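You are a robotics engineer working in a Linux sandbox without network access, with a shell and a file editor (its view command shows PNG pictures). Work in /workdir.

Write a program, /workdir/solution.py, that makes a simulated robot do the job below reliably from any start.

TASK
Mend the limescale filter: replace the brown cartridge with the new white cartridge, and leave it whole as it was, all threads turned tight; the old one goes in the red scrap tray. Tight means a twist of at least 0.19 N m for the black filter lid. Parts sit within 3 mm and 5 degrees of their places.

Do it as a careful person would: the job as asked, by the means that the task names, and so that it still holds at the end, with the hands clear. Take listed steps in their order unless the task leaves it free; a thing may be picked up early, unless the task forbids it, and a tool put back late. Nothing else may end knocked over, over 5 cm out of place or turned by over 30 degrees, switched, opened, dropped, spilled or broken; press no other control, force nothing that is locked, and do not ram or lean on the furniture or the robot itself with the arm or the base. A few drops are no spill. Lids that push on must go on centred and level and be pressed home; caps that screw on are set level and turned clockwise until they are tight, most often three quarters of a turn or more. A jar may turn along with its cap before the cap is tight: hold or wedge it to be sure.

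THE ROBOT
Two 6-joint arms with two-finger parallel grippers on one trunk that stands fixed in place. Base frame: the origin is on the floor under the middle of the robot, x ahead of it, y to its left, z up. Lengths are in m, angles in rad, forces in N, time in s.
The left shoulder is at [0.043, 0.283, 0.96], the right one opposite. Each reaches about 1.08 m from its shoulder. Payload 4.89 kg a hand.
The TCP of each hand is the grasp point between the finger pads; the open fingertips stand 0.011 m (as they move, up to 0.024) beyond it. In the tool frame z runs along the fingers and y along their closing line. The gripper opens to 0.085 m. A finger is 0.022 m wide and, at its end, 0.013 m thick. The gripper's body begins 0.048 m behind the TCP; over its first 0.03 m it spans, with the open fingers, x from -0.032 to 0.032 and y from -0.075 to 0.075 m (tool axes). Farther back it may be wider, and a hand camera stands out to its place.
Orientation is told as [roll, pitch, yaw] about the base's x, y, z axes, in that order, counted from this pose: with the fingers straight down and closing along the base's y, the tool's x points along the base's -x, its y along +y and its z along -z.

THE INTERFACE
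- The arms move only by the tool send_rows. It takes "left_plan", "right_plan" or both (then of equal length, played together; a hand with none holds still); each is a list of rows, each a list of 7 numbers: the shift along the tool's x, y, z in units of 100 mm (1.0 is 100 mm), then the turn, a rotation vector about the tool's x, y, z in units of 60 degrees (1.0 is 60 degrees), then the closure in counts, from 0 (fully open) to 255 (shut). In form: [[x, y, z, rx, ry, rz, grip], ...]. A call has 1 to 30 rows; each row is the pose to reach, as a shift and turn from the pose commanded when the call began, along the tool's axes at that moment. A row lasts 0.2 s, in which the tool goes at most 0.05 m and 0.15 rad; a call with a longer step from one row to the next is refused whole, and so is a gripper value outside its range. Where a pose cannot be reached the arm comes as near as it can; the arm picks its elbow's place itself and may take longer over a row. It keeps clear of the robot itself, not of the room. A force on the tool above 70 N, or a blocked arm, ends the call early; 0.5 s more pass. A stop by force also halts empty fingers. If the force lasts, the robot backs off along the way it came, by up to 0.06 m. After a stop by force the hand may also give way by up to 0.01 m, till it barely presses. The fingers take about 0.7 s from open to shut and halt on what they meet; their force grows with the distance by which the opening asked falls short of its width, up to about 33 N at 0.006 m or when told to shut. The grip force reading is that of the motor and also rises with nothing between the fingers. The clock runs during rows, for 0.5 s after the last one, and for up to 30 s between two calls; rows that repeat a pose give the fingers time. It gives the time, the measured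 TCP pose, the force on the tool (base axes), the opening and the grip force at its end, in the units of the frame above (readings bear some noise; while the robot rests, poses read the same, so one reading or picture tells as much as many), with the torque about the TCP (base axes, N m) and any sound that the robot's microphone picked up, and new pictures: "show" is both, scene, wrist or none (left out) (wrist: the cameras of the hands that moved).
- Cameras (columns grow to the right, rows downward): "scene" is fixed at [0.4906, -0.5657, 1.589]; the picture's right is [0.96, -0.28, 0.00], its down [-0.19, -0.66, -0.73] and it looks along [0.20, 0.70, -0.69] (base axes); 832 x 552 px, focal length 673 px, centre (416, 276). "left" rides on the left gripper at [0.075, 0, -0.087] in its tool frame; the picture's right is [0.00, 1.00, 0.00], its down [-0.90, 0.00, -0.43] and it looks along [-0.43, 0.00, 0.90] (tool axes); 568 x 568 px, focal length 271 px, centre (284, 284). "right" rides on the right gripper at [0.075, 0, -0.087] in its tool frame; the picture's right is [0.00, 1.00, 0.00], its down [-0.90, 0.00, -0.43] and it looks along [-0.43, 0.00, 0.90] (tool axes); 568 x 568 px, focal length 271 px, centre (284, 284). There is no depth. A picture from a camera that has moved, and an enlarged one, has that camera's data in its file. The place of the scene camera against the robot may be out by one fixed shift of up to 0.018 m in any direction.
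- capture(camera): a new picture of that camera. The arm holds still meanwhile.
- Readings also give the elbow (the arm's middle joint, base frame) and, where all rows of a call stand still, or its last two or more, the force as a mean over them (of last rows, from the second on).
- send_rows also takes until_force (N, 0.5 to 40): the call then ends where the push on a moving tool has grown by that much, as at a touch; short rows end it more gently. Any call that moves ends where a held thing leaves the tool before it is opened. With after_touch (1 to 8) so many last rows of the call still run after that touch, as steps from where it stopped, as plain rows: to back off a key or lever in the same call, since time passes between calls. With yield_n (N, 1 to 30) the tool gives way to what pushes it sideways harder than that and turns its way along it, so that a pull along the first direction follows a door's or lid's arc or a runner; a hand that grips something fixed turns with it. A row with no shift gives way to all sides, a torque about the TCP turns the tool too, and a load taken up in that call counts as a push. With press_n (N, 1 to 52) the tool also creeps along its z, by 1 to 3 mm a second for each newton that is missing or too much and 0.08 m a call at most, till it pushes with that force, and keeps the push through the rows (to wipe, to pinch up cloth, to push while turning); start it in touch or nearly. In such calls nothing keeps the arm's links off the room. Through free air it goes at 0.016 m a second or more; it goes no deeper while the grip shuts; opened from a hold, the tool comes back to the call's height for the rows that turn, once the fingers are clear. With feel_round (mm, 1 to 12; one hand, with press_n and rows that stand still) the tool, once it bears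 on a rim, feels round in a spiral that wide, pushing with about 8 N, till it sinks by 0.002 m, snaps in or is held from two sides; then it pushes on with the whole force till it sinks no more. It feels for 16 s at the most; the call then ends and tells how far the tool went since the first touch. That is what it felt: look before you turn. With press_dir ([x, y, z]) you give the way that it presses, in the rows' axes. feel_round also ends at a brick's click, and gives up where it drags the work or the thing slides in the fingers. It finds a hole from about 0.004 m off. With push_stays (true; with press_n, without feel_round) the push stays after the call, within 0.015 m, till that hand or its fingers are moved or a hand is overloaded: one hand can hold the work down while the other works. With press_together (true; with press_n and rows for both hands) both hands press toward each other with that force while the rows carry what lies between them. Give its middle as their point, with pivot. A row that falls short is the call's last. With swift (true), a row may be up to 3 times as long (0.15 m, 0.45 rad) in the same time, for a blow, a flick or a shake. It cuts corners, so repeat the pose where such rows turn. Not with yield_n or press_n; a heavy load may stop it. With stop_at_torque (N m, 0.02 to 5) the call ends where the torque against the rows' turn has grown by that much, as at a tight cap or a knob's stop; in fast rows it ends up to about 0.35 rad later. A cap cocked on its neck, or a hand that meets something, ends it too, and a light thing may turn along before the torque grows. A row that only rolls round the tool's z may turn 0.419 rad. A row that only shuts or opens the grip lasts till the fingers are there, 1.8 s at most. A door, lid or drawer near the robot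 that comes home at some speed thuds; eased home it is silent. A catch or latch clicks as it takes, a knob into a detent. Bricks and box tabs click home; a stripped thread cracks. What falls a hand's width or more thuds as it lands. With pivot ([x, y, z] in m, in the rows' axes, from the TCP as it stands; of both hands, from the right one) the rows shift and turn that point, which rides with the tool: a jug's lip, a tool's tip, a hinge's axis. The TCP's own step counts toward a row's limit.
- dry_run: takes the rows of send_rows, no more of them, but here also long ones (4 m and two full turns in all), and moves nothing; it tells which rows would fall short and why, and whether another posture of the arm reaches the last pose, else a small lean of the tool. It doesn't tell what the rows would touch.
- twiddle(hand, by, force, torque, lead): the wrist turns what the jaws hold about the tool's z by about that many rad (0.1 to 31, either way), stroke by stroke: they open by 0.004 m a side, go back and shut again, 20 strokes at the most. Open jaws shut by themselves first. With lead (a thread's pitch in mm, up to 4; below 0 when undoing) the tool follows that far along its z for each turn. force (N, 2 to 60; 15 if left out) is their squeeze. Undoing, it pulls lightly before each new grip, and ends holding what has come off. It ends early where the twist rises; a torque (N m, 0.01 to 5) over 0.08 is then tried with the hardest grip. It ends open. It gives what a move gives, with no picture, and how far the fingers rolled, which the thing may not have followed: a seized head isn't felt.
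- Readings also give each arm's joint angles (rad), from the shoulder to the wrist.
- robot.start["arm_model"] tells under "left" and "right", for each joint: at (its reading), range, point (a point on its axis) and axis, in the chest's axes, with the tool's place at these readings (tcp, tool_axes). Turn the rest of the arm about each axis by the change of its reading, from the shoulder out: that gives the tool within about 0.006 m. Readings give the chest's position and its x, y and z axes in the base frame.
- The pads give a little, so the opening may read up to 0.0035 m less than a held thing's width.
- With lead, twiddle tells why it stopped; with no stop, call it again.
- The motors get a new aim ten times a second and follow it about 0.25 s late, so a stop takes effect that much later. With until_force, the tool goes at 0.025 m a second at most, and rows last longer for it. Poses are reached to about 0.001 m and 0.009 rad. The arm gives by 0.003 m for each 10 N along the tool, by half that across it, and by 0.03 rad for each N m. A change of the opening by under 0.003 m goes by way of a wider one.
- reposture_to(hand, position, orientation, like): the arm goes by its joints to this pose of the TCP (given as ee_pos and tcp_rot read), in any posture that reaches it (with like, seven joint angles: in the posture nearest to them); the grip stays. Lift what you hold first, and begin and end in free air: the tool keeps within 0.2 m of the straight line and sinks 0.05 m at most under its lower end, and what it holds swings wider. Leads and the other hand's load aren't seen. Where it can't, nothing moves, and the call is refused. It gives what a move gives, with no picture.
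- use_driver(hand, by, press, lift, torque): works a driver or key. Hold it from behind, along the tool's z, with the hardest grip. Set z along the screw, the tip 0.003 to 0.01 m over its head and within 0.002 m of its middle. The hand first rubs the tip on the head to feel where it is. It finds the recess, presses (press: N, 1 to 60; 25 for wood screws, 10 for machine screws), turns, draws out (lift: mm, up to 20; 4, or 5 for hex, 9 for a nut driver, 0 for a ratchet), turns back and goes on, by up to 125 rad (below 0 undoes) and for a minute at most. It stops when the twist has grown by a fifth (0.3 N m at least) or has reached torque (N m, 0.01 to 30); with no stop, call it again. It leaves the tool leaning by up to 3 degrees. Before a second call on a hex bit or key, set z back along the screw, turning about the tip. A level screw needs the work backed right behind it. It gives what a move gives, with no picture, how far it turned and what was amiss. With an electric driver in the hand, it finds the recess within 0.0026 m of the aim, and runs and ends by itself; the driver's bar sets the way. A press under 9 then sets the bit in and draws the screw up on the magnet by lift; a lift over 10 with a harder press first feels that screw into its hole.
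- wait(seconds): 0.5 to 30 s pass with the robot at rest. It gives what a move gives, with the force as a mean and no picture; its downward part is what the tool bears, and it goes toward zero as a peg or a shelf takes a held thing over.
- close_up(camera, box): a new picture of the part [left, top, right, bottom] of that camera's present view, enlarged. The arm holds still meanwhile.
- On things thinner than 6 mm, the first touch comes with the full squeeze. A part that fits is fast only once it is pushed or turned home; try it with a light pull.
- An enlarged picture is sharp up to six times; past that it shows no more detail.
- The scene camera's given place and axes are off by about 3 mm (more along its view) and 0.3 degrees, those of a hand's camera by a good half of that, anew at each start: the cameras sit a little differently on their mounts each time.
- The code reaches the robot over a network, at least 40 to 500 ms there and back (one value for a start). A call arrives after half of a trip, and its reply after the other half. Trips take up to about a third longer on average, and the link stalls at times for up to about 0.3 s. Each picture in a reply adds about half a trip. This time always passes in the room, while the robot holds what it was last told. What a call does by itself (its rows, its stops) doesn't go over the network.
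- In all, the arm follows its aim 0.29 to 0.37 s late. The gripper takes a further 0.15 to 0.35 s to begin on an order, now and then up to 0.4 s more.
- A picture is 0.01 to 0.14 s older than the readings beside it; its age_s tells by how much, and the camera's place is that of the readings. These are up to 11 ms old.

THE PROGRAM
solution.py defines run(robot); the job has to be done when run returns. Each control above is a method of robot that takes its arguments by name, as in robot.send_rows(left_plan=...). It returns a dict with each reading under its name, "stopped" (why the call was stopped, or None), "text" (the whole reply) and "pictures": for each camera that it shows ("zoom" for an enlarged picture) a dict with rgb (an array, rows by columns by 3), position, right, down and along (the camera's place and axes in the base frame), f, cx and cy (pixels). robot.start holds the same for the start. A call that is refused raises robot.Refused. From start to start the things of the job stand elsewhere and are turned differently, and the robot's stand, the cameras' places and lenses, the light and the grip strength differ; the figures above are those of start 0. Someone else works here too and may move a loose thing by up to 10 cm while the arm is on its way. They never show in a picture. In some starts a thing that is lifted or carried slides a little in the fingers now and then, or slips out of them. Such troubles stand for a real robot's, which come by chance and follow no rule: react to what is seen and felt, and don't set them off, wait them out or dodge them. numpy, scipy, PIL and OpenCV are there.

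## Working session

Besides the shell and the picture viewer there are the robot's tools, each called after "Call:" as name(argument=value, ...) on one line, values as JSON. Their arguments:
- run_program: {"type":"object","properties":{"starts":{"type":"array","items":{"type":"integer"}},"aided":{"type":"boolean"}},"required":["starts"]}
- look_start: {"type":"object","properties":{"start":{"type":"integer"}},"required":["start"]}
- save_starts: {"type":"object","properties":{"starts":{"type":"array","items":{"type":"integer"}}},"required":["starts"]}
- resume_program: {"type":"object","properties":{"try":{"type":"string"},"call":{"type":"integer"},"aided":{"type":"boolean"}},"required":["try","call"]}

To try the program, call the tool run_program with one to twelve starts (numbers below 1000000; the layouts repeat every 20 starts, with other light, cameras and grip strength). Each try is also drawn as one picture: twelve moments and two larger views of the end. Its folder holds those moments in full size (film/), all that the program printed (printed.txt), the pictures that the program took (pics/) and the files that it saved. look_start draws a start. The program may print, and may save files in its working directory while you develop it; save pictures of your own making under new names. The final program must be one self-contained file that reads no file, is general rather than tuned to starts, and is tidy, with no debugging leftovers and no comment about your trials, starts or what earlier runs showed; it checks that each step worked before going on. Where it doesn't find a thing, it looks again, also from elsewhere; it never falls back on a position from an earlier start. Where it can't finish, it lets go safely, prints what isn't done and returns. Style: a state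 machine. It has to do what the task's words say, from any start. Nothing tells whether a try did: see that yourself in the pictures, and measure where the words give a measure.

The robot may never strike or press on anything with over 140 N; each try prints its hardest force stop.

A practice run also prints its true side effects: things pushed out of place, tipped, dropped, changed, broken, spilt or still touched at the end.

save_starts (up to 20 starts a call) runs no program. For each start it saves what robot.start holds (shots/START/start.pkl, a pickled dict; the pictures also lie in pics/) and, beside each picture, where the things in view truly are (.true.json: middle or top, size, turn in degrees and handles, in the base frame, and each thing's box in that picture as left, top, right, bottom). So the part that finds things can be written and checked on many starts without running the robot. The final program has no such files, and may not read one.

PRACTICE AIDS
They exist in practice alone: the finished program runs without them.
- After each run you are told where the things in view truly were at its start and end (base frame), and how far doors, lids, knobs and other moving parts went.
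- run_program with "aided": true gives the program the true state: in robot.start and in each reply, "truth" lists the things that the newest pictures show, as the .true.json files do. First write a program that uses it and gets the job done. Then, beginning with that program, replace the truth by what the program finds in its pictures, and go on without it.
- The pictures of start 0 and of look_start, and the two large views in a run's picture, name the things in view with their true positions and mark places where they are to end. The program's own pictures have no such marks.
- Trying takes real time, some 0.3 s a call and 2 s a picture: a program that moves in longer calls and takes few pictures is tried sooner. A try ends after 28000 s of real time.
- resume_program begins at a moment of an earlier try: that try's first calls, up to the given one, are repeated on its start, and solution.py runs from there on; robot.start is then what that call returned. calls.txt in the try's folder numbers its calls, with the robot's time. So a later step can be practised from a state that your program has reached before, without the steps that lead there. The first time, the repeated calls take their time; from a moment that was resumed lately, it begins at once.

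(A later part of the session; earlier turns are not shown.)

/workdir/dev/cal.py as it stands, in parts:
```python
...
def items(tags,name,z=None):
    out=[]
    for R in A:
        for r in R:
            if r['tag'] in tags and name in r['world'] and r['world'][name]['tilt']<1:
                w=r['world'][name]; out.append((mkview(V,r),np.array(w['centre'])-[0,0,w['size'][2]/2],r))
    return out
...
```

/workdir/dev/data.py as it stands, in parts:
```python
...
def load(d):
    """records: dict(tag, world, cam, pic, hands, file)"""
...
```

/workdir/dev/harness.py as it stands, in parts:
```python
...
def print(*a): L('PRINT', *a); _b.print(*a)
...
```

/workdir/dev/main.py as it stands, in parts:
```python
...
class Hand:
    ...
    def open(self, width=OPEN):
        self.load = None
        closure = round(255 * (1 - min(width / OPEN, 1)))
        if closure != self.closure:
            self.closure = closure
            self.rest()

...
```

View /workdir/runs/010_start47/film.png

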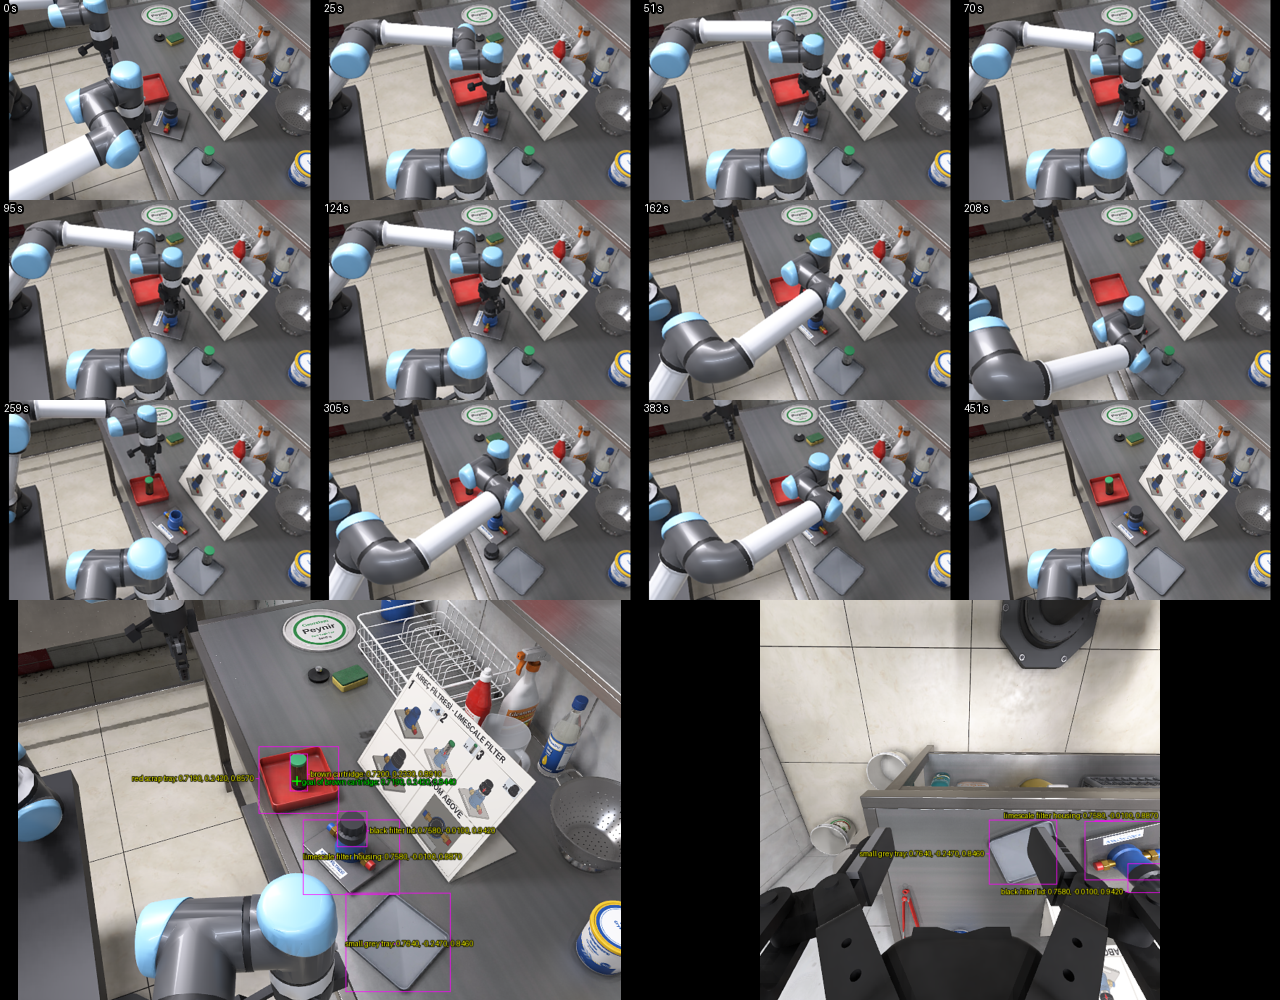

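```bash
cd /workdir; cut -c1-200 runs/010_start48/log.txt | grep -v '^       e' | sed -n '/== UNSCREW/,/== INSPECT/p' | head -24; echo ......; cut -c1-200 runs/010_start48/log.txt | sed -n '/== FIT_LID/,$p' | head -70
```

```text
== UNSCREW t51
    #19 r t58 n21 g0 [0.833, -0.0369, 1.0243] [-0.002, -0.002, -2.147] F [-0.15, -0.03, 0.01] Mz -0.01 w 0.0853 q [0.201, 2.45]  
    #20 r t62 n16 g0 [0.8332, -0.0379, 0.9644] [-0.002, -0.002, -2.145] F [0.07, -0.23, -0.1] Mz 0.03 w 0.0853 q [0.496, 2.449]  
    #21 r t63 n1 g0 [0.8332, -0.0379, 0.9644] [-0.002, -0.002, -2.145] F [-0.54, -0.18, -0.07] Mz -0.03 w 0.0853 q [0.496, 2.449] PIC 
  fit in reach_for_lid lid foot [ 0.8332 -0.0364  0.9181] tilt 0.00 hd 0.00 sup 0.80 ERR [0.2 0.6 1.1] moved [ 0.4  0.8 -0.7]
    #22 r t66 n1 g255 [0.8327, -0.0376, 0.9645] [-0.003, -0.002, -2.145] F [-0.1, 0.31, 1.25] Mz -0.01 w 0.054 q [0.494, 2.449]  
    #23 r t71 n16 g255 [0.8329, -0.0371, 0.9667] [-0.005, -0.002, 2.751] F [-1.22, -0.22, -2.63] Mz -0.04 w 0.054 q [0.504, -2.449]  
       T [('black', [0.833, -0.037, 0.944], -144.0, 0)]
    #24 r t72 n12 g255 [0.8328, -0.0371, 0.9667] [-0.005, -0.002, 2.752] F [1.6, 2.2, -4.1] Mz 0.01 w 0.054 q [0.506, -2.449]  STOP stopped in row 4 (right hand): the force on the tool changed by as m
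PRINT UNSCREW: the black lid is stuck
== RECOVER t72
    #25 r t75 n1 g33 [0.8329, -0.0371, 0.9668] [-0.005, -0.002, 2.751] F [-0.09, 0.12, -0.15] Mz -0.03 w 0.0741 q [0.504, -2.449]  
    #26 r t77 n6 g33 [0.8328, -0.0377, 1.0274] [-0.005, -0.002, 2.751] F [-0.32, -0.03, 0.12] Mz 0.0 w 0.0741 q [0.218, -2.45]  
    #27 r t79 n1 g0 [0.8328, -0.0377, 1.0273] [-0.005, -0.002, 2.751] F [-0.06, 0.14, 0.0] Mz -0.01 w 0.0847 q [0.218, -2.45]  
== INSPECT t79
== UNSCREW t86
    #30 r t92 n22 g0 [0.8335, -0.037, 1.0257] [-0.002, 0.002, -2.142] F [-0.09, -0.05, 0.03] Mz 0.02 w 0.0847 q [0.201, 2.445]  
    #31 r t97 n16 g0 [0.8328, -0.0369, 0.9667] [-0.002, 0.002, -2.142] F [0.01, 0.12, 0.01] Mz 0.02 w 0.0847 q [0.497, 2.445]  
    #32 r t98 n1 g0 [0.8328, -0.0369, 0.9668] [-0.002, 0.002, -2.142] F [-0.22, 0.07, -0.01] Mz 0.02 w 0.0847 q [0.497, 2.445] PIC 
  fit in reach_for_lid lid foot [ 0.833  -0.0365  0.9201] tilt 0.00 hd 0.00 sup 0.82 ERR [-0.   0.5  1.1] moved [-0.   0.8 -0.7]
    #33 r t101 n1 g255 [0.8329, -0.037, 0.967] [0.0, 0.002, -2.142] F [1.09, -1.18, 0.11] Mz 0.02 w 0.0536 q [0.497, 2.445]  
    #34 r t105 n16 g255 [0.8331, -0.0373, 0.9691] [0.0, 0.002, 2.761] F [-2.8, 1.77, -4.69] Mz -0.06 w 0.0536 q [0.49, -2.457]  
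       T [('black', [0.833, -0.037, 0.946], 137.0, 0)]
    #35 r t108 n1 g40 [0.833, -0.0373, 0.969] [0.0, 0.002, 2.763] F [-0.01, -0.01, -0.14] Mz 0.01 w 0.0715 q [0.49, -2.459]  
......
== FIT_LID t302
    #104 r t307 n10 g0 [0.8338, -0.3074, 1.0263] [0.002, 0.004, -0.026] F [0.12, -0.31, -0.23] Mz 0.0 w 0.0847 q [0.881, -0.002]  
       e [1.  1.6 1.2] [2. 4. 4.]
    #105 r t308 n1 g0 [0.8338, -0.3073, 1.0262] [0.002, 0.005, -0.026] F [0.07, -0.1, 0.0] Mz -0.03 w 0.0847 q [0.881, -0.002] PIC 
  examine[black lid] -> [lid foot [ 0.8314 -0.3089  0.8475] tilt 0.00 hd 0.00 sup 0.91 ERR [-1.6  0.1  3.5], view]  (0.1s)
  plan[black lid, Goal([ 0.8334 -0.0366  0.9251] 0.00 None)] -> [right, Pose([ 0.8314 -0.3089  0.8925] -0.03 0.00)]  (0.1s)
    #106 r t310 n3 g0 [0.8328, -0.3073, 1.0263] [0.002, 0.005, -0.026] F [0.03, -0.11, -0.03] Mz 0.01 w 0.0847 q [0.888, -0.002]  
       e [1.4 1.6 1.2] [2. 5. 4.]
    #107 r t312 n1 g10 [0.8328, -0.3072, 1.0263] [0.002, 0.005, -0.026] F [-0.12, -0.04, -0.31] Mz 0.01 w 0.082 q [0.888, -0.002]  
    #108 r t317 n16 g10 [0.8307, -0.3055, 0.9502] [0.002, 0.005, -0.026] F [0.1, 0.7, -0.1] Mz 0.01 w 0.082 q [1.047, 0.0]  
    #109 r t321 n15 g10 [0.8308, -0.3059, 0.8931] [0.002, 0.005, -0.026] F [-0.21, -0.22, 0.02] Mz -0.02 w 0.082 q [1.126, 0.0]  
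       e [-0.6  3.   0.6] [2. 5. 4.]
    #110 r t322 n1 g10 [0.8308, -0.3059, 0.8932] [0.002, 0.005, -0.026] F [0.13, -0.06, 0.06] Mz 0.0 w 0.082 q [1.126, 0.0] PIC 
  fit in pick lid foot [ 0.8314 -0.309   0.846 ] tilt 0.00 hd 0.00 sup 0.87 ERR [-1.6  0.   2. ] moved [-0.1 -0.1 -1.6]
    #111 r t325 n1 g255 [0.8308, -0.3059, 0.8933] [0.002, 0.005, -0.026] F [0.14, -0.16, 0.19] Mz 0.02 w 0.0538 q [1.126, 0.0]  
       T [('black', [0.833, -0.306, 0.869], 179.0, 0)]
    #112 r t328 n12 g255 [0.831, -0.3067, 0.9223] [0.002, 0.005, -0.026] F [-0.23, 0.0, -0.57] Mz 0.0 w 0.0538 q [1.089, -0.002]  
       T [('black', [0.833, -0.307, 0.898], 179.0, 0)]
       e [-0.4  2.2 -0.2] [2. 5. 4.]
    #113 r t331 n8 g255 [0.8309, -0.3067, 1.0233] [0.002, 0.005, -0.026] F [-0.07, 0.19, -0.3] Mz 0.0 w 0.0538 q [0.902, -0.002]  
       T [('black', [0.833, -0.307, 0.999], 179.0, 0)]
       e [-0.5  2.2 -1.8] [2. 5. 4.]
  lift[black lid, lid foot [ 0.8314 -0.3089  0.8468] tilt 0.00 hd 0.00 sup 0.91 ERR [  -1.6   -1.9 -127.2]] -> None load [-0.0009 -0.      0.0465] (0.0s)
  best_release[Goal([ 0.8334 -0.0366  0.9251] 0.00 None)] -> Pose([ 0.8327 -0.0368  0.9716] 0.30 -0.01)  (0.0s)
    #114 r t334 n10 g255 [0.8296, -0.0321, 1.0253] [0.0, 0.004, 0.306] F [-0.41, 0.16, -0.41] Mz 0.02 w 0.0538 q [0.206, 0.005]  
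       T [('black', [0.832, -0.032, 1.001], -162.0, 0)]
       e [-3.1  4.7  0.2] [ 0. -1.  1.]
    #115 r t336 n1 g255 [0.8296, -0.0323, 1.0255] [-0.002, 0.004, 0.306] F [-0.14, -0.17, -0.41] Mz -0.02 w 0.0538 q [0.206, 0.005] PIC 
  fit in bring_over_housing body foot [ 0.8329 -0.0373  0.8401] tilt 0.00 hd 0.00 sup 0.53 ERR [-0.1 -0.3  0.1] moved [-0.4 -0.7  0. ]
  fit in bring_over_housing lid foot [ 0.8296 -0.0337  0.9781] tilt 0.04 hd 1.54 sup 0.55 ERR [-2.3 -0.8  2.1] moved [-0.7 -1.5 -0.8]
  best_release[Goal([ 0.8334 -0.0366  0.9251] 0.00 None)] -> Pose([ 0.8332 -0.0366  0.9725] 0.30 0.01)  (0.0s)
    #116 r t338 n3 g255 [0.8311, -0.0326, 1.0251] [0.002, -0.005, 0.306] F [0.53, 0.09, -0.6] Mz -0.04 w 0.0538 q [0.236, 0.003]  
       T [('black', [0.833, -0.032, 1.001], -162.0, 1)]
       e [-2.1  4.   0. ] [1. 3. 1.]
    #117 r t341 n11 g255 [0.8316, -0.0325, 0.9927] [0.002, -0.005, 0.306] F [0.37, 0.05, -0.61] Mz 0.0 w 0.0538 q [0.405, 0.003]  
       T [('black', [0.834, -0.032, 0.968], -162.0, 1)]
       e [-1.6  4.1  0.2] [1. 3. 1.]
    #118 r t343 n16 g255 [0.8316, -0.0339, 0.9913] [0.002, -0.004, 0.306] F [-0.3, -0.2, 1.0] Mz 0.01 w 0.0538 q [0.419, 0.002]  STOP stopped in row 5 (right hand): the force on the tool changed by as
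       T [('white', [0.833, -0.037, 0.913], 79.0, 1), ('black', [0.834, -0.033, 0.967], -162.0, 0)]
PRINT FIT_LID: the black lid didn't come to rest where it should
== RECOVER t343
  free_spot[[ 0.8316 -0.0339  0.9913]] -> [ 0.8334 -0.3086  0.8401]  (0.1s)
  best_release[Goal([ 0.8334 -0.3086  0.8401] 0.00 None)] -> Pose([ 0.8332 -0.3086  0.8875] -0.03 0.01)  (0.0s)
    #119 r t345 n5 g255 [0.83, -0.0352, 1.0263] [0.002, -0.005, 0.306] F [-0.23, 0.03, -0.16] Mz 0.02 w 0.0538 q [0.26, 0.002]  
       T [('white', [0.833, -0.037, 0.912], 79.0, 0), ('black', [0.833, -0.034, 1.002], -162.0, 0)]
       e [-3.2  1.4  1.2] [1. 3. 1.]
    #120 r t348 n10 g255 [0.8312, -0.306, 1.0241] [0.003, -0.005, -0.024] F [0.07, -0.16, -0.67] Mz 0.01 w 0.0538 q [0.913, -0.002]  
       T [('black', [0.834, -0.306, 1.0], 179.0, 1)]
       e [-2.   2.6 -1. ] [3. 2. 5.]
    #121 r t352 n14 g255 [0.8319, -0.3061, 0.9595] [0.003, -0.005, -0.024] F [-0.1, 0.0, -1.0] Mz 0.0 w 0.0538 q [1.04, -0.002]  
       T [('black', [0.834, -0.306, 0.935], 179.0, 1)]
    #122 r t356 n14 g255 [0.8311, -0.307, 0.9071] [0.003, -0.005, -0.024] F [0.15, 0.11, -0.76] Mz -0.02 w 0.0538 q [1.119, -0.003]  
       T [('black', [0.834, -0.307, 0.883], 179.0, 1)]
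       e [-2.1  1.6 -0.4] [3. 2. 5.]
    #123 r t359 n16 g255 [0.8328, -0.3061, 0.8934] [0.003, -0.005, -0.024] F [0.7, 0.0, 0.8] Mz -0.03 w 0.0538 q [1.127, -0.002]  STOP stopped in row 9 (right hand): the force on the tool changed by a
       T [('black', [0.835, -0.306, 0.869], 179.0, 0)]
    #124 r t361 n1 g10 [0.8327, -0.3061, 0.8934] [0.003, -0.005, -0.024] F [-0.14, 0.05, 0.17] Mz -0.01 w 0.0823 q [1.127, -0.002]  
    #125 r t364 n9 g10 [0.831, -0.3052, 1.025] [0.003, -0.005, -0.024] F [-0.27, -0.12, 0.21] Mz 0.0 w 0.0823 q [0.911, -0.002]  
       e [-2.2  3.4 -0.1] [3. 2. 5.]
    #126 r t366 n1 g0 [0.8311, -0.3051, 1.0249] [0.003, -0.005, -0.024] F [0.09, 0.13, 0.09] Mz 0.02 w 0.0848 q [0.911, -0.002]  
== INSPECT t366
    #127 r t369 n10 g0 [0.8307, -0.0353, 1.0256] [0.0, -0.001, 0.306] F [-0.1, 0.26, 0.59] Mz 0.0 w 0.0848 q [0.246, 0.002]  
       e [-2.7  1.3  0.5] [ 0. -1.  1.]
    #128 r t370 n1 g0 [0.8307, -0.0354, 1.0258] [0.0, -0.003, 0.304] F [0.11, 0.04, 0.18] Mz -0.03 w 0.0848 q [0.246, 0.002] PIC 
  view_filter[] -> view loaded foot [ 0.8332 -0.0366  0.8401] tilt 0.00 hd 0.00 sup 0.73 ERR [0.2 0.4 0.1] (0.6s)
  find_occupant[view] -> white cartridge ['cart foot [ 0.8329 -0.0364  0.8661] tilt 0.00 hd 0.00 sup 0.78 ERR [-0.1  0.6  1.6]'] (0.1s)
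== FIT_LID t370
    #129 r t374 n10 g0 [0.8337, -0.3035, 1.0242] [0.005, 0.0, -0.021] F [-0.08, -0.25, 0.02] Mz 0.0 w 0.0848 q [0.894, -0.002]  
       e [ 0.8  2.5 -0.9] [ 5. -0.  5.]
    #130 r t375 n1 g0 [0.8337, -0.3034, 1.0242] [0.005, 0.0, -0.021] F [0.06, -0.36, 0.04] Mz -0.01 w 0.0848 q [0.894, -0.002] PIC 
```

```bash
cd /workdir; cut -c1-200 runs/010_start48/log.txt | sed -n '/== FIT_LID t370/,$p' | tail -n +22| grep -v PRINTxx | head -90; grep -c limes runs/010_*/log.txt
```

```text
       e [-2.8  3.2 -0.1] [0. 4. 5.]
  lift[black lid, lid foot [ 0.8336 -0.3059  0.8462] tilt 0.00 hd 0.00 sup 0.90 ERR [  -0.4   -2.9 -130.8]] -> None load [-0.0006 -0.      0.0457] (0.0s)
  best_release[Goal([ 0.8332 -0.0366  0.9251] 0.00 None)] -> Pose([ 0.8325 -0.0368  0.9708] 0.30 0.00)  (0.0s)
    #139 r t401 n10 g255 [0.8312, -0.0358, 1.0263] [0.0, 0.0, 0.304] F [-0.5, -0.19, -0.32] Mz -0.01 w 0.054 q [0.223, 0.003]  
       T [('black', [0.833, -0.035, 1.003], -162.0, 0)]
       e [-1.3  1.   1.2] [-1.  2. -1.]
    #140 r t403 n1 g255 [0.8312, -0.0359, 1.0265] [0.0, 0.0, 0.304] F [-0.19, -0.04, -0.53] Mz -0.02 w 0.054 q [0.225, 0.003] PIC 
  fit in bring_over_housing body foot [ 0.833  -0.0373  0.8401] tilt 0.00 hd 0.00 sup 0.55 ERR [-0.  -0.3  0.1] moved [-0.2 -0.7  0. ]
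  fit in bring_over_housing lid foot [ 0.8327 -0.0349  0.9786] tilt 0.01 hd -2.41 sup 0.54 ERR [-0.5 -0.   0.6] moved [ 0.9  0.8 -2.1]
  best_release[Goal([ 0.8332 -0.0366  0.9251] 0.00 None)] -> Pose([ 0.8319 -0.037   0.973 ] 0.30 -0.01)  (0.0s)
    #141 r t405 n3 g255 [0.8301, -0.0355, 1.0261] [-0.002, 0.009, 0.312] F [-0.13, -0.01, -0.7] Mz 0.01 w 0.054 q [0.188, -0.005]  
       T [('black', [0.832, -0.035, 1.003], -162.0, 1)]
       e [-1.8  1.5  1. ] [-2.  0.  7.]
    #142 r t408 n10 g255 [0.8297, -0.0335, 0.9938] [-0.002, 0.009, 0.312] F [-0.05, 0.03, -0.71] Mz 0.0 w 0.054 q [0.384, -0.002]  
       T [('black', [0.832, -0.033, 0.971], -162.0, 1)]
       e [-2.2  3.5  0.8] [-2.  0.  7.]
    #143 r t412 n16 g255 [0.8316, -0.0376, 0.973] [-0.002, 0.007, 0.309] F [-1.4, -9.2, -1.1] Mz 0.0 w 0.054 q [0.469, -0.005]  STOP stopped in row 12 (right hand): the force on the tool changed by as
       T [('limes', [0.833, -0.037, 0.888], -65.0, 0), ('white', [0.834, -0.036, 0.913], 79.0, 0), ('black', [0.833, -0.037, 0.95], -161.0, 0)]
    #144 r t414 n1 g9 [0.8316, -0.0378, 0.973] [-0.002, 0.007, 0.31] F [0.04, -0.25, -0.1] Mz -0.01 w 0.0818 q [0.471, -0.005]  
       T [('limes', [0.833, -0.037, 0.887], -65.0, 0), ('white', [0.834, -0.036, 0.912], 79.0, 0)]
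    #145 r t416 n6 g9 [0.8289, -0.0346, 1.0253] [-0.002, 0.007, 0.31] F [0.09, -0.14, -0.13] Mz 0.04 w 0.0818 q [0.222, -0.002]  
       e [-3.   2.4  0.2] [-2. -2.  5.]
    #146 r t418 n1 g0 [0.8289, -0.0345, 1.0252] [-0.002, 0.007, 0.31] F [-0.03, 0.03, 0.13] Mz -0.01 w 0.0846 q [0.222, -0.002]  
== INSPECT t418
    #147 r t420 n3 g0 [0.8304, -0.0337, 1.0249] [0.0, -0.002, 0.311] F [0.25, 0.38, -0.15] Mz -0.02 w 0.0846 q [0.239, -0.002]  
       e [-2.8  2.9 -0.2] [ 1. -2.  6.]
    #148 r t421 n1 g0 [0.8305, -0.0337, 1.025] [0.0, -0.002, 0.311] F [-0.01, 0.03, -0.13] Mz -0.02 w 0.0846 q [0.239, -0.002] PIC 
  view_filter[] -> view loose foot [ 0.8329 -0.0369  0.8401] tilt 0.00 hd 0.00 sup 0.84 ERR [-0.1  0.1  0.1] (0.7s)
  find_occupant[view] -> black lid ['cart foot [ 0.8329 -0.0364  0.8661] tilt 0.00 hd 0.00 sup 0.78 ERR [-1.1 -0.4  1.6]', 'lid foot [ 0.8323 -0.0369  0.9256] tilt 0.00 hd 0.00 sup 0.87 ERR [-0.7  0.1
== TIGHTEN t421
    #149 r t428 n21 g0 [0.8315, -0.0341, 1.0251] [0.002, -0.003, 2.66] F [0.12, 0.16, -0.37] Mz -0.05 w 0.0846 q [0.194, -2.353]  
       e [-1.4  2.8  0. ] [-0.  4.  6.]
    #150 r t432 n15 g0 [0.8299, -0.0337, 0.9709] [0.002, -0.003, 2.66] F [-0.1, 0.37, -0.04] Mz 0.03 w 0.0846 q [0.483, -2.351]  
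       e [-3.   3.2  0.3] [-0.  4.  6.]
    #151 r t433 n1 g0 [0.8299, -0.0337, 0.9708] [0.002, -0.003, 2.66] F [0.34, -0.02, 0.13] Mz -0.03 w 0.0846 q [0.483, -2.351] PIC 
  fit in reach_for_lid lid foot [ 0.834  -0.0376  0.9261] tilt 0.00 hd 0.00 sup 0.79 ERR [ 1.  -0.6  1.1] moved [ 1.1 -0.7  0.5]
    #152 r t436 n1 g255 [0.8295, -0.035, 0.9713] [0.004, -0.003, 2.658] F [-1.1, -0.98, 1.85] Mz 0.03 w 0.053 q [0.487, -2.351]  
    #153 r t445 n28 g255 [0.8293, -0.038, 0.97] [-0.002, -0.007, -2.042] F [-11.96, -10.73, 6.02] Mz 0.08 w 0.053 q [0.496, 2.347]  
       T [('limes', [0.831, -0.034, 0.888], -68.0, 0), ('white', [0.831, -0.034, 0.913], 75.0, 0), ('black', [0.831, -0.034, 0.948], -70.0, 0)]
    #154 r t447 n1 g40 [0.8287, -0.0384, 0.9696] [0.003, -0.002, -2.044] F [-0.09, 0.11, 0.15] Mz 0.01 w 0.0718 q [0.529, 2.349]  
       T [('limes', [0.831, -0.034, 0.887], -68.0, 0), ('white', [0.831, -0.034, 0.912], 75.0, 0)]
    #155 r t452 n15 g40 [0.8303, -0.0347, 0.9699] [0.004, 0.0, 2.655] F [-0.03, 0.17, -0.01] Mz -0.02 w 0.0718 q [0.49, -2.347]  
    #156 r t454 n1 g255 [0.8305, -0.0343, 0.9702] [0.002, 0.0, 2.655] F [0.32, 0.49, 0.2] Mz 0.0 w 0.0535 q [0.487, -2.346]  
    #157 r t460 n28 g255 [0.8307, -0.0344, 0.9684] [0.001, 0.0, -2.044] F [-4.05, -1.78, 3.73] Mz 0.06 w 0.0535 q [0.499, 2.353]  
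       T [('black', [0.831, -0.034, 0.946], 20.0, 0)]
    #158 r t463 n1 g40 [0.8306, -0.0344, 0.9684] [0.002, 0.0, -2.045] F [-0.07, 0.1, 0.19] Mz 0.0 w 0.072 q [0.501, 2.354]  
    #159 r t467 n15 g40 [0.8321, -0.0342, 0.9683] [-0.002, -0.004, 2.658] F [-0.13, 0.17, 0.03] Mz -0.01 w 0.072 q [0.482, -2.353]  
    #160 r t470 n1 g255 [0.8318, -0.0348, 0.969] [0.0, -0.005, 2.658] F [-3.16, -1.77, 0.11] Mz 0.01 w 0.0534 q [0.48, -2.351]  
    #161 r t476 n28 g255 [0.8312, -0.0334, 0.9671] [0.002, -0.001, -2.042] F [3.45, 4.24, 2.57] Mz 0.03 w 0.0534 q [0.492, 2.353]  
       T [('black', [0.831, -0.034, 0.944], 111.0, 0)]
    #162 r t478 n1 g40 [0.8312, -0.0333, 0.9671] [0.002, -0.003, -2.046] F [0.0, 0.29, 0.08] Mz 0.03 w 0.072 q [0.489, 2.354]  
    #163 r t483 n15 g40 [0.8314, -0.0334, 0.9673] [0.002, -0.002, 2.657] F [0.09, 0.13, 0.07] Mz -0.01 w 0.072 q [0.485, -2.349]  
    #164 r t485 n1 g255 [0.8306, -0.0345, 0.9681] [0.003, 0.0, 2.657] F [-0.53, -1.87, 1.61] Mz 0.06 w 0.0533 q [0.489, -2.347]  
    #165 r t491 n28 g255 [0.8306, -0.0342, 0.9663] [0.005, 0.0, -1.918] F [-1.4, -0.1, 1.6] Mz -0.23 w 0.0533 q [0.51, 2.227]  STOP stopped in row 27 (right hand): the torque grew by the amount asked;
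       T [('black', [0.831, -0.034, 0.942], -151.0, 0)]
    #166 r t493 n3 g255 [0.8306, -0.0342, 0.9663] [0.003, 0.0, -1.939] F [-0.41, -0.32, -0.03] Mz 0.27 w 0.0533 q [0.51, 2.248]  
    #167 r t495 n3 g255 [0.8306, -0.0342, 0.9662] [0.003, -0.002, -1.979] F [-0.3, -0.03, 0.03] Mz 0.3 w 0.0533 q [0.51, 2.288]  
    #168 r t497 n1 g40 [0.8306, -0.0342, 0.9662] [0.004, -0.002, -1.988] F [0.07, 0.08, -0.15] Mz 0.0 w 0.0722 q [0.51, 2.297]  
    #169 r t499 n6 g40 [0.8309, -0.0334, 1.0256] [0.005, 0.0, -1.988] F [-0.13, -0.15, 0.56] Mz 0.01 w 0.0722 q [0.229, 2.297]  
       e [0.3 0.8 0.5] [-2. -5. 10.]
    #170 r t501 n1 g0 [0.8309, -0.0335, 1.0255] [-0.004, 0.003, -1.988] F [0.08, -0.09, 0.06] Mz -0.02 w 0.0848 q [0.222, 2.295]  
== INSPECT t501
    #171 r t506 n20 g0 [0.8335, -0.037, 1.0252] [0.0, 0.003, 0.318] F [-0.01, -0.13, 0.18] Mz 0.01 w 0.0848 q [0.178, -0.014]  
       e [ 0.6 -0.1  0.1] [-1.  3. 14.]
    #172 r t507 n1 g0 [0.8335, -0.037, 1.0253] [0.0, 0.003, 0.316] F [0.26, 0.12, -0.31] Mz -0.01 w 0.0848 q [0.178, -0.012] PIC 
  view_filter[] -> view closed foot [ 0.8302 -0.0337  0.8401] tilt 0.00 hd 0.00 sup 0.86 ERR [-0.8  0.3  0.1] (0.7s)
  find_occupant[view] -> black lid ['cart foot [ 0.8329 -0.0364  0.8661] tilt 0.00 hd 0.00 sup 0.78 ERR [ 1.9 -2.4  1.6]', 'lid foot [ 0.8298 -0.0338  0.9177] tilt 0.00 hd 0.00 sup 0.85 ERR [-1.2  0.2
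== WITHDRAW t507
    #173 r t513 n16 g0 [0.5051, -0.4259, 1.1505] [0.002, 0.003, 0.014] F [-0.23, -0.27, -0.23] Mz -0.01 w 0.0848 q [1.695, -0.333]  
       e [ 4.9 -5.8  0.5] [ 2.  3. 14.]
PRINT Done: cartridge replaced, lid tight, old cartridge in the red tray.
runs/010_start40/log.txt:1
runs/010_start41/log.txt:1
runs/010_start42/log.txt:1
runs/010_start43/log.txt:1
runs/010_start44/log.txt:1
runs/010_start45/log.txt:3
runs/010_start46/log.txt:2
runs/010_start47/log.txt:4
runs/010_start48/log.txt:5
runs/010_start49/log.txt:1
runs/010_start50/log.txt:3
runs/010_start51/log.txt:1
```

```bash
cd /workdir; python3 - <<'E'
import re,glob,numpy as np
for d in sorted(glob.glob('runs/010_*')):
    es={'l':[], 'r':[]}; h=None
    for l in open(d+'/log.txt'):
        m=re.match(r'    #\d+ (\w)',l)
        if m: h=m.group(1)
        m=re.match(r'       e \[(.*?)\]',l)
        if m: es[h].append([float(x) for x in m.group(1).split()])
    print(d[-7:], *[(k, np.round(np.percentile(np.linalg.norm(np.array(v)[:,:2],axis=1),[50,90,100]),1)) for k,v in es.items()])
E
for s in 48 40 46; do cut -c1-170 runs/010_start$s/log.txt | sed -n '/== INSERT_NEW/,/== INSPECT/p' | sed -n '/bring_over/,$p'; done
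```

```text
start40 ('l', array([2.2, 3.5, 6. ])) ('r', array([ 1.9,  3.2, 12.2]))
start41 ('l', array([0.6, 1.3, 7.2])) ('r', array([0.9, 1.4, 1.8]))
start42 ('l', array([1.5, 2.1, 2.4])) ('r', array([1.3, 2.4, 6.4]))
start43 ('l', array([1. , 1.7, 1.9])) ('r', array([1.1, 1.9, 4.3]))
start44 ('l', array([1.8, 2. , 2. ])) ('r', array([0.6, 0.9, 6.4]))
start45 ('l', array([1.1, 1.7, 2.2])) ('r', array([0.6, 0.9, 1.8]))
start46 ('l', array([1.5, 2.4, 3.7])) ('r', array([2.4, 3.7, 6.2]))
start47 ('l', array([4.4, 8.1, 8.7])) ('r', array([2.6, 3.8, 4.4]))
start48 ('l', array([3.3, 4.4, 4.7])) ('r', array([2.3, 4.1, 7.6]))
start49 ('l', array([0.8, 1.1, 1.6])) ('r', array([0.5, 0.7, 8.5]))
start50 ('l', array([1.9, 2.4, 3.2])) ('r', array([0.7, 1.6, 6.6]))
start51 ('l', array([1.5, 2. , 2.5])) ('r', array([0.7, 1.2, 7.2]))
  fit in bring_over_housing body foot [ 0.8334 -0.0366  0.8401] tilt 0.00 hd 0.00 sup 0.66 ERR [0.4 0.4 0.1] moved [0.2 0.6 0. ]
  fit in bring_over_housing cap foot [ 0.8316 -0.0347  0.9533] tilt 0.02 hd 0.04 sup 0.65 ERR [-0.6  1.3  0.8] moved [-1.4  0.4 -0.4]
  best_release[Goal([ 0.8332 -0.0372  0.8651] 0.00 None)] -> Pose([ 0.8305 -0.0381  0.9617] 0.30 0.12)  (0.0s)
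    #91 r t275 n3 g255 [0.829, -0.0358, 1.0506] [0.0, -0.121, 0.306] F [-0.09, 0.02, -0.75] Mz -0.01 w 0.0405 q [0.532, 0.0]  
       T [('white', [0.832, -0.035, 1.001], 80.0, 1)]
       e [-1.5  2.3 -1.5] [ 1. -3.  2.]
    #92 r t277 n7 g255 [0.8276, -0.0356, 1.0369] [0.0, -0.121, 0.306] F [-0.44, -0.12, -0.71] Mz 0.0 w 0.0405 q [0.592, 0.002]  
       T [('white', [0.831, -0.035, 0.987], 80.0, 1)]
       e [-2.9  2.5 -0.8] [ 1. -3.  2.]
    #93 r t279 n3 g255 [0.8313, -0.0393, 1.0372] [0.0, -0.121, 0.306] F [0.02, -0.13, -0.3] Mz -0.01 w 0.0405 q [0.576, -0.003]  
       T [('white', [0.835, -0.039, 0.988], 80.0, 1)]
       e [-1.8  1.4 -0.5] [ 1. -3.  2.]
    #94 r t281 n3 g255 [0.8309, -0.0385, 1.0372] [0.0, -0.121, 0.306] F [-0.18, -0.19, -0.49] Mz -0.01 w 0.0405 q [0.576, -0.003]  
       T [('white', [0.834, -0.038, 0.988], 80.0, 1)]
       e [-1.1  1.  -0.5] [ 1. -3.  2.]
    #95 r t282 n3 g255 [0.8294, -0.0374, 1.0378] [0.0, -0.121, 0.306] F [-0.15, 0.04, -0.69] Mz 0.01 w 0.0405 q [0.583, -0.002]  
       T [('white', [0.832, -0.037, 0.988], 80.0, 1)]
       e [-1.9  1.8  0.1] [ 1. -3.  2.]
    #96 r t286 n14 g255 [0.8288, -0.0369, 1.0186] [0.0, -0.121, 0.306] F [-0.21, -0.07, -0.62] Mz 0.02 w 0.0405 q [0.642, 0.0]  
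       T [('white', [0.832, -0.036, 0.969], 80.0, 1)]
       e [-2.5  2.3  0.9] [ 1. -3.  2.]
    #97 r t290 n11 g255 [0.8287, -0.037, 0.9832] [0.0, -0.121, 0.306] F [0.19, -0.11, -0.22] Mz -0.01 w 0.0405 q [0.735, 0.0]  
       T [('white', [0.832, -0.036, 0.934], 80.0, 1)]
       e [-2.2  1.6  1.5] [ 1. -3.  2.]
    #98 r t293 n16 g255 [0.829, -0.0371, 0.9625] [-0.002, -0.12, 0.307] F [1.5, -0.4, 0.1] Mz -0.01 w 0.0405 q [0.777, 0.0]  STOP stopped in row 11 (right hand): the forc
       T [('white', [0.832, -0.036, 0.913], 80.0, 1)]
    #99 r t295 n1 g49 [0.8283, -0.0364, 0.9624] [-0.001, -0.121, 0.305] F [0.17, -0.26, 0.16] Mz 0.01 w 0.0689 q [0.778, 0.0]  
       T [('white', [0.833, -0.037, 0.912], 79.0, 0)]
    #100 r t297 n7 g49 [0.8288, -0.0359, 1.0259] [-0.001, -0.121, 0.305] F [-0.1, -0.01, 0.25] Mz 0.0 w 0.0689 q [0.618, 0.0]  
       e [-2.1  2.7  0.8] [ 0. -3.  1.]
    #101 r t299 n1 g0 [0.8288, -0.0359, 1.026] [-0.001, -0.121, 0.305] F [0.06, -0.11, -0.1] Mz 0.01 w 0.0847 q [0.618, 0.0]  
== INSPECT t299
  fit in bring_over_housing body foot [0.7824 0.0004 0.8401] tilt 0.00 hd 0.00 sup 0.67 ERR [0.4 0.4 0.1] moved [0.  0.5 0. ]
  fit in bring_over_housing cap foot [0.7824 0.0003 0.955 ] tilt 0.03 hd 0.12 sup 0.72 ERR [-0.3  0.5 -0.5] moved [-1.2 -0.1 -1.3]
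  best_release[Goal([ 0.7824 -0.      0.8651] 0.00 None)] -> Pose([0.7827 0.0001 0.9651] 0.37 0.02)  (0.0s)
    #87 r t238 n3 g255 [0.7854, -0.0004, 1.0555] [0.007, -0.017, 0.361] F [0.07, 0.26, -0.68] Mz -0.02 w 0.0407 q [0.445, 0.0]  
       T [('white', [0.785, 0.0, 1.003], -164.0, 1)]
       e [ 2.7 -0.5  3.4] [ 5.  7. -4.]
    #88 r t240 n6 g255 [0.7859, -0.0007, 1.0435] [0.007, -0.017, 0.361] F [0.05, -0.2, -0.53] Mz 0.02 w 0.0407 q [0.494, 0.0]  
       T [('white', [0.785, -0.001, 0.991], -164.0, 1)]
       e [ 3.2 -0.8  2.4] [ 5.  7. -4.]
    #89 r t241 n3 g255 [0.7827, -0.0016, 1.0432] [0.007, -0.017, 0.361] F [-0.39, 0.17, -0.78] Mz 0.01 w 0.0407 q [0.522, 0.0]  
       T [('white', [0.782, -0.001, 0.991], -164.0, 1)]
       e [ 2.5 -2.   2.1] [ 5.  7. -4.]
    #90 r t242 n3 g255 [0.7839, 0.0005, 1.0431] [0.007, -0.017, 0.361] F [-0.17, -0.02, -0.41] Mz 0.01 w 0.0407 q [0.506, 0.002]  
       T [('white', [0.783, 0.001, 0.991], -164.0, 1)]
       e [ 3.  -1.1  2. ] [ 5.  7. -4.]
    #91 r t244 n3 g255 [0.783, -0.0, 1.0428] [0.007, -0.017, 0.361] F [-0.1, 0.03, -0.46] Mz 0.0 w 0.0407 q [0.515, 0.002]  
       T [('white', [0.782, 0.0, 0.991], -164.0, 1)]
       e [ 2.6 -0.7  1.7] [ 5.  7. -4.]
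    #92 r t248 n14 g255 [0.783, -0.0003, 1.0238] [0.007, -0.017, 0.361] F [-0.15, -0.02, -0.6] Mz 0.01 w 0.0407 q [0.585, 0.002]  
       T [('white', [0.782, 0.0, 0.972], -164.0, 1)]
       e [ 2.6 -1.   2.7] [ 5.  7. -4.]
    #93 r t251 n11 g255 [0.7835, -0.0003, 0.9884] [0.007, -0.023, 0.361] F [0.01, -0.17, -0.75] Mz 0.0 w 0.0407 q [0.696, 0.002]  
       T [('white', [0.783, 0.0, 0.936], -164.0, 1)]
       e [ 2.  -0.7  3.3] [ 7.  2. -4.]
    #94 r t254 n16 g255 [0.7839, 0.0001, 0.9648] [0.007, -0.024, 0.361] F [-0.2, 0.6, 0.4] Mz 0.02 w 0.0407 q [0.749, 0.002]  STOP stopped in row 13 (right hand): the for
       T [('white', [0.783, 0.0, 0.913], -164.0, 0)]
    #95 r t256 n1 g49 [0.784, 0.0, 0.9648] [0.007, -0.024, 0.361] F [-0.05, -0.1, -0.05] Mz 0.0 w 0.0693 q [0.749, 0.002]  
       T [('white', [0.783, 0.0, 0.912], -164.0, 0)]
    #96 r t258 n6 g49 [0.7835, -0.0017, 1.024] [0.007, -0.023, 0.361] F [0.04, 0.12, -0.21] Mz 0.0 w 0.0693 q [0.6, 0.0]  
       e [ 2.  -2.1 -1.1] [ 7.  2. -4.]
    #97 r t259 n1 g0 [0.7835, -0.0017, 1.0239] [0.007, -0.023, 0.361] F [0.11, 0.14, -0.14] Mz -0.05 w 0.0853 q [0.6, 0.0]  
== INSPECT t259
  fit in bring_over_housing body foot [ 0.7516 -0.0058  0.8401] tilt 0.00 hd 0.00 sup 0.63 ERR [ 0.6 -0.8  0.1] moved [-0.1 -0.4  0. ]
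  fit in bring_over_housing cap foot [ 0.7548 -0.0052  0.9528] tilt 0.02 hd 0.56 sup 0.73 ERR [-0.4 -0.7 -0.7] moved [-0.6 -0.1 -1.3]
  best_release[Goal([ 0.7517 -0.0054  0.8651] 0.00 None)] -> Pose([ 0.7519 -0.0054  0.9676] 0.37 0.02)  (0.0s)
    #82 r t231 n3 g255 [0.7553, -0.0044, 1.0553] [-0.004, -0.021, 0.368] F [0.15, 0.0, -0.77] Mz 0.01 w 0.0409 q [0.677, 0.003]  
       T [('white', [0.755, -0.004, 1.001], -34.0, 1)]
       e [3.4 1.  3.2] [-4.  0. -5.]
    #83 r t233 n6 g255 [0.7546, -0.0041, 1.0451] [-0.004, -0.021, 0.37] F [0.01, 0.05, -0.46] Mz -0.04 w 0.0409 q [0.712, 0.005]  
       T [('white', [0.754, -0.004, 0.991], -34.0, 1)]
       e [2.7 1.3 1.5] [-4.  0. -3.]
    #84 r t235 n3 g255 [0.7523, -0.0051, 1.0457] [-0.004, -0.021, 0.368] F [-0.13, 0.07, -0.67] Mz -0.02 w 0.0409 q [0.724, 0.005]  
       T [('white', [0.752, -0.005, 0.991], -34.0, 1)]
       e [3.1 1.1 2.1] [-4.  0. -5.]
    #85 r t239 n14 g255 [0.7517, -0.0047, 1.0257] [-0.004, -0.021, 0.368] F [0.09, -0.03, -1.02] Mz 0.0 w 0.0409 q [0.784, 0.005]  
       T [('white', [0.751, -0.005, 0.971], -34.0, 1)]
       e [2.5 1.5 2.1] [-4.  0. -5.]
    #86 r t242 n11 g255 [0.7533, -0.005, 0.9893] [-0.004, -0.019, 0.37] F [-0.56, -0.13, -0.51] Mz 0.01 w 0.0409 q [0.86, 0.005]  
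       T [('white', [0.752, -0.005, 0.935], -34.0, 0)]
       e [2.8 0.8 1.7] [-5.  2. -3.]
    #87 r t245 n16 g255 [0.7523, -0.0046, 0.9673] [-0.004, -0.023, 0.37] F [-0.3, -0.6, 1.4] Mz 0.01 w 0.0409 q [0.911, 0.005]  STOP stopped in row 13 (right hand): the f
       T [('white', [0.751, -0.005, 0.913], -34.0, 1)]
    #88 r t247 n1 g48 [0.7523, -0.0046, 0.9673] [-0.003, -0.021, 0.37] F [-0.15, -0.11, 0.04] Mz 0.0 w 0.0695 q [0.911, 0.005]  
       T [('white', [0.751, -0.005, 0.912], -35.0, 0)]
    #89 r t249 n6 g48 [0.7527, -0.0037, 1.0241] [-0.003, -0.021, 0.368] F [0.29, 0.18, 0.24] Mz 0.0 w 0.0695 q [0.78, 0.007]  
       e [ 2.2  2.1 -1. ] [-3.  0. -5.]
    #90 r t251 n1 g0 [0.7527, -0.0037, 1.0241] [-0.003, -0.021, 0.368] F [0.02, 0.01, -0.06] Mz 0.01 w 0.0851 q [0.78, 0.007]  
== INSPECT t251
```

```bash
cd /workdir; grep -l "left the tool" runs/*/log.txt runs/*/printed.txt 2>/dev/null; for f in $(grep -l "left the tool" runs/00*/log.txt); do echo $f; grep -B7 -A4 "left the tool" $f | cut -c1-260 | head -30; done; python3 - <<'E'
import pickle,numpy as np
s=pickle.load(open('/workdir/shots/0/start.pkl','rb'))
m=s['arm_model']['left']
for k,v in m.items(): print(k, np.round(np.array(v),3).tolist() if k not in () else v)
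E
```

```text
runs/007_start39/log.txt
runs/010_start45/log.txt
runs/010_start47/log.txt
runs/002_start0/printed.txt
runs/003_start0/printed.txt
runs/005_start4/printed.txt
runs/010_start47/printed.txt
runs/007_start39/log.txt
r grip 0 | t 66.0 rt 169 [0.7064, -0.2718, 1.0203] [0.004, -0.597, -0.222] F [-0.16, -0.1, -0.17] M [0.01, 0.0, 0.02] w 0.0852 0.0 q4,7 [1.862, 0.255] stop None
     > heard: thud
r go [0.8254, -0.0662, 1.03] | t 68.6 rt 174 [0.8253, -0.0662, 1.0301] [-0.002, -0.249, 0.276] F [0.4, 1.2, 0.4] M [0.01, -0.02, 0.01] w 0.0852 0.0 q4,7 [0.925, -0.003] stop None
     T [('housing', [0.841, -0.059, 0.887], -53.0, 0), ('white', [0.818, -0.335, 0.891], -51.0, 0), ('lid', [0.902, -0.236, 0.878], -1.0, 109), ('brown', [0.841, -0.059, 0.912], -53.0, 0)]
     T [('housing', [0.841, -0.059, 0.887], -53.0, 0), ('white', [0.818, -0.335, 0.891], -51.0, 0), ('lid', [0.902, -0.236, 0.878], -1.0, 109), ('brown', [0.841, -0.059, 0.912], -53.0, 0)]
r go [0.841, -0.059, 0.962] | t 71.0 rt 179 [0.8411, -0.0586, 0.9622] [-0.002, -0.249, 0.276] F [-0.3, -0.4, -0.5] M [0.0, 0.01, -0.03] w 0.0852 0.2 q4,7 [0.958, 0.002] stop None
r grip 255 | t 73.6 rt 185 [0.8411, -0.0588, 0.9624] [0.0, -0.249, 0.276] F [0.03, -0.1, 0.07] M [0.0, -0.03, -0.01] w 0.0405 29.6 q4,7 [0.96, 0.002] stop None
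r go [0.841, -0.059, 1.05] | t 76.0 rt 191 [0.8408, -0.0597, 1.0497] [-0.002, -0.251, 0.276] F [-0.4, -1.0, 0.8] M [0.01, 0.0, 0.0] w 0.0 23.4 q4,7 [0.791, 0.0] stop stopped in row 5 (right hand): the held thing left the tool; the commanded pose is now the mea
     T [('housing', [0.841, -0.059, 0.887], -53.0, 0), ('white', [0.818, -0.335, 0.891], -51.0, 0), ('lid', [0.902, -0.236, 0.878], -1.0, 109), ('brown', [0.84, -0.059, 0.912], -51.0, 0)]
r go [0.7889, 0.096, 1.05] | t 78.5 rt 195 [0.7883, 0.0968, 1.049] [-0.002, -0.251, 0.276] F [-0.1, -0.3, -0.3] M [-0.01, 0.01, -0.02] w 0.0 24.5 q4,7 [0.538, 0.199] stop None
r grip 0 | t 80.6 rt 199 [0.7884, 0.0967, 1.049] [-0.002, -0.251, 0.276] F [0.07, 0.06, -0.14] M [0.0, 0.01, 0.02] w 0.0848 0.0 q4,7 [0.538, 0.199] stop None
r go [0.841, -0.059, 1.03] | t 83.0 rt 204 [0.8418, -0.0593, 1.0297] [0.0, -0.253, 0.276] F [0.1, 0.5, -0.6] M [0.0, 0.01, -0.03] w 0.0848 0.1 q4,7 [0.831, 0.0] stop None
at [0.121, -0.046, 0.0, 1.531, 1.485, 1.571, 0.121]
range [[-2.967, 2.967], [-1.658, 1.955], [0.0, 0.0], [0.035, 2.862], [-1.152, 4.765], [-2.967, 2.967], [-3.054, 3.054]]
point [[0.06, 0.42, 0.0], [0.043, 0.283, 0.0], [0.043, 0.283, 0.0], [0.04, 0.415, 0.424], [0.427, 0.368, 0.458], [0.412, 0.242, 0.458], [0.511, 0.23, 0.358]]
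axis [[0.0, 0.0, -1.0], [0.121, 0.993, 0.0], [0.0, 0.0, 0.0], [0.121, 0.993, 0.0], [-0.121, -0.993, 0.0], [0.993, -0.121, 0.0], [0.0, 0.0, 1.0]]Traceback (most recent call last):
    return bound(*args, **kwds)
numpy._core._exceptions._UFuncOutputCastingError: Cannot cast ufunc 'multiply' output from dtype('float64') to dtype('bool') with casting rule 'same_kind'

During handling of the above exception, another exception occurred:

Traceback (most recent call last):
  File "<stdin>", line 4, in <module>
numpy._core._exceptions._UFuncOutputCastingError: Cannot cast ufunc 'multiply' output from dtype('float64') to dtype('bool') with casting rule 'same_kind'
```

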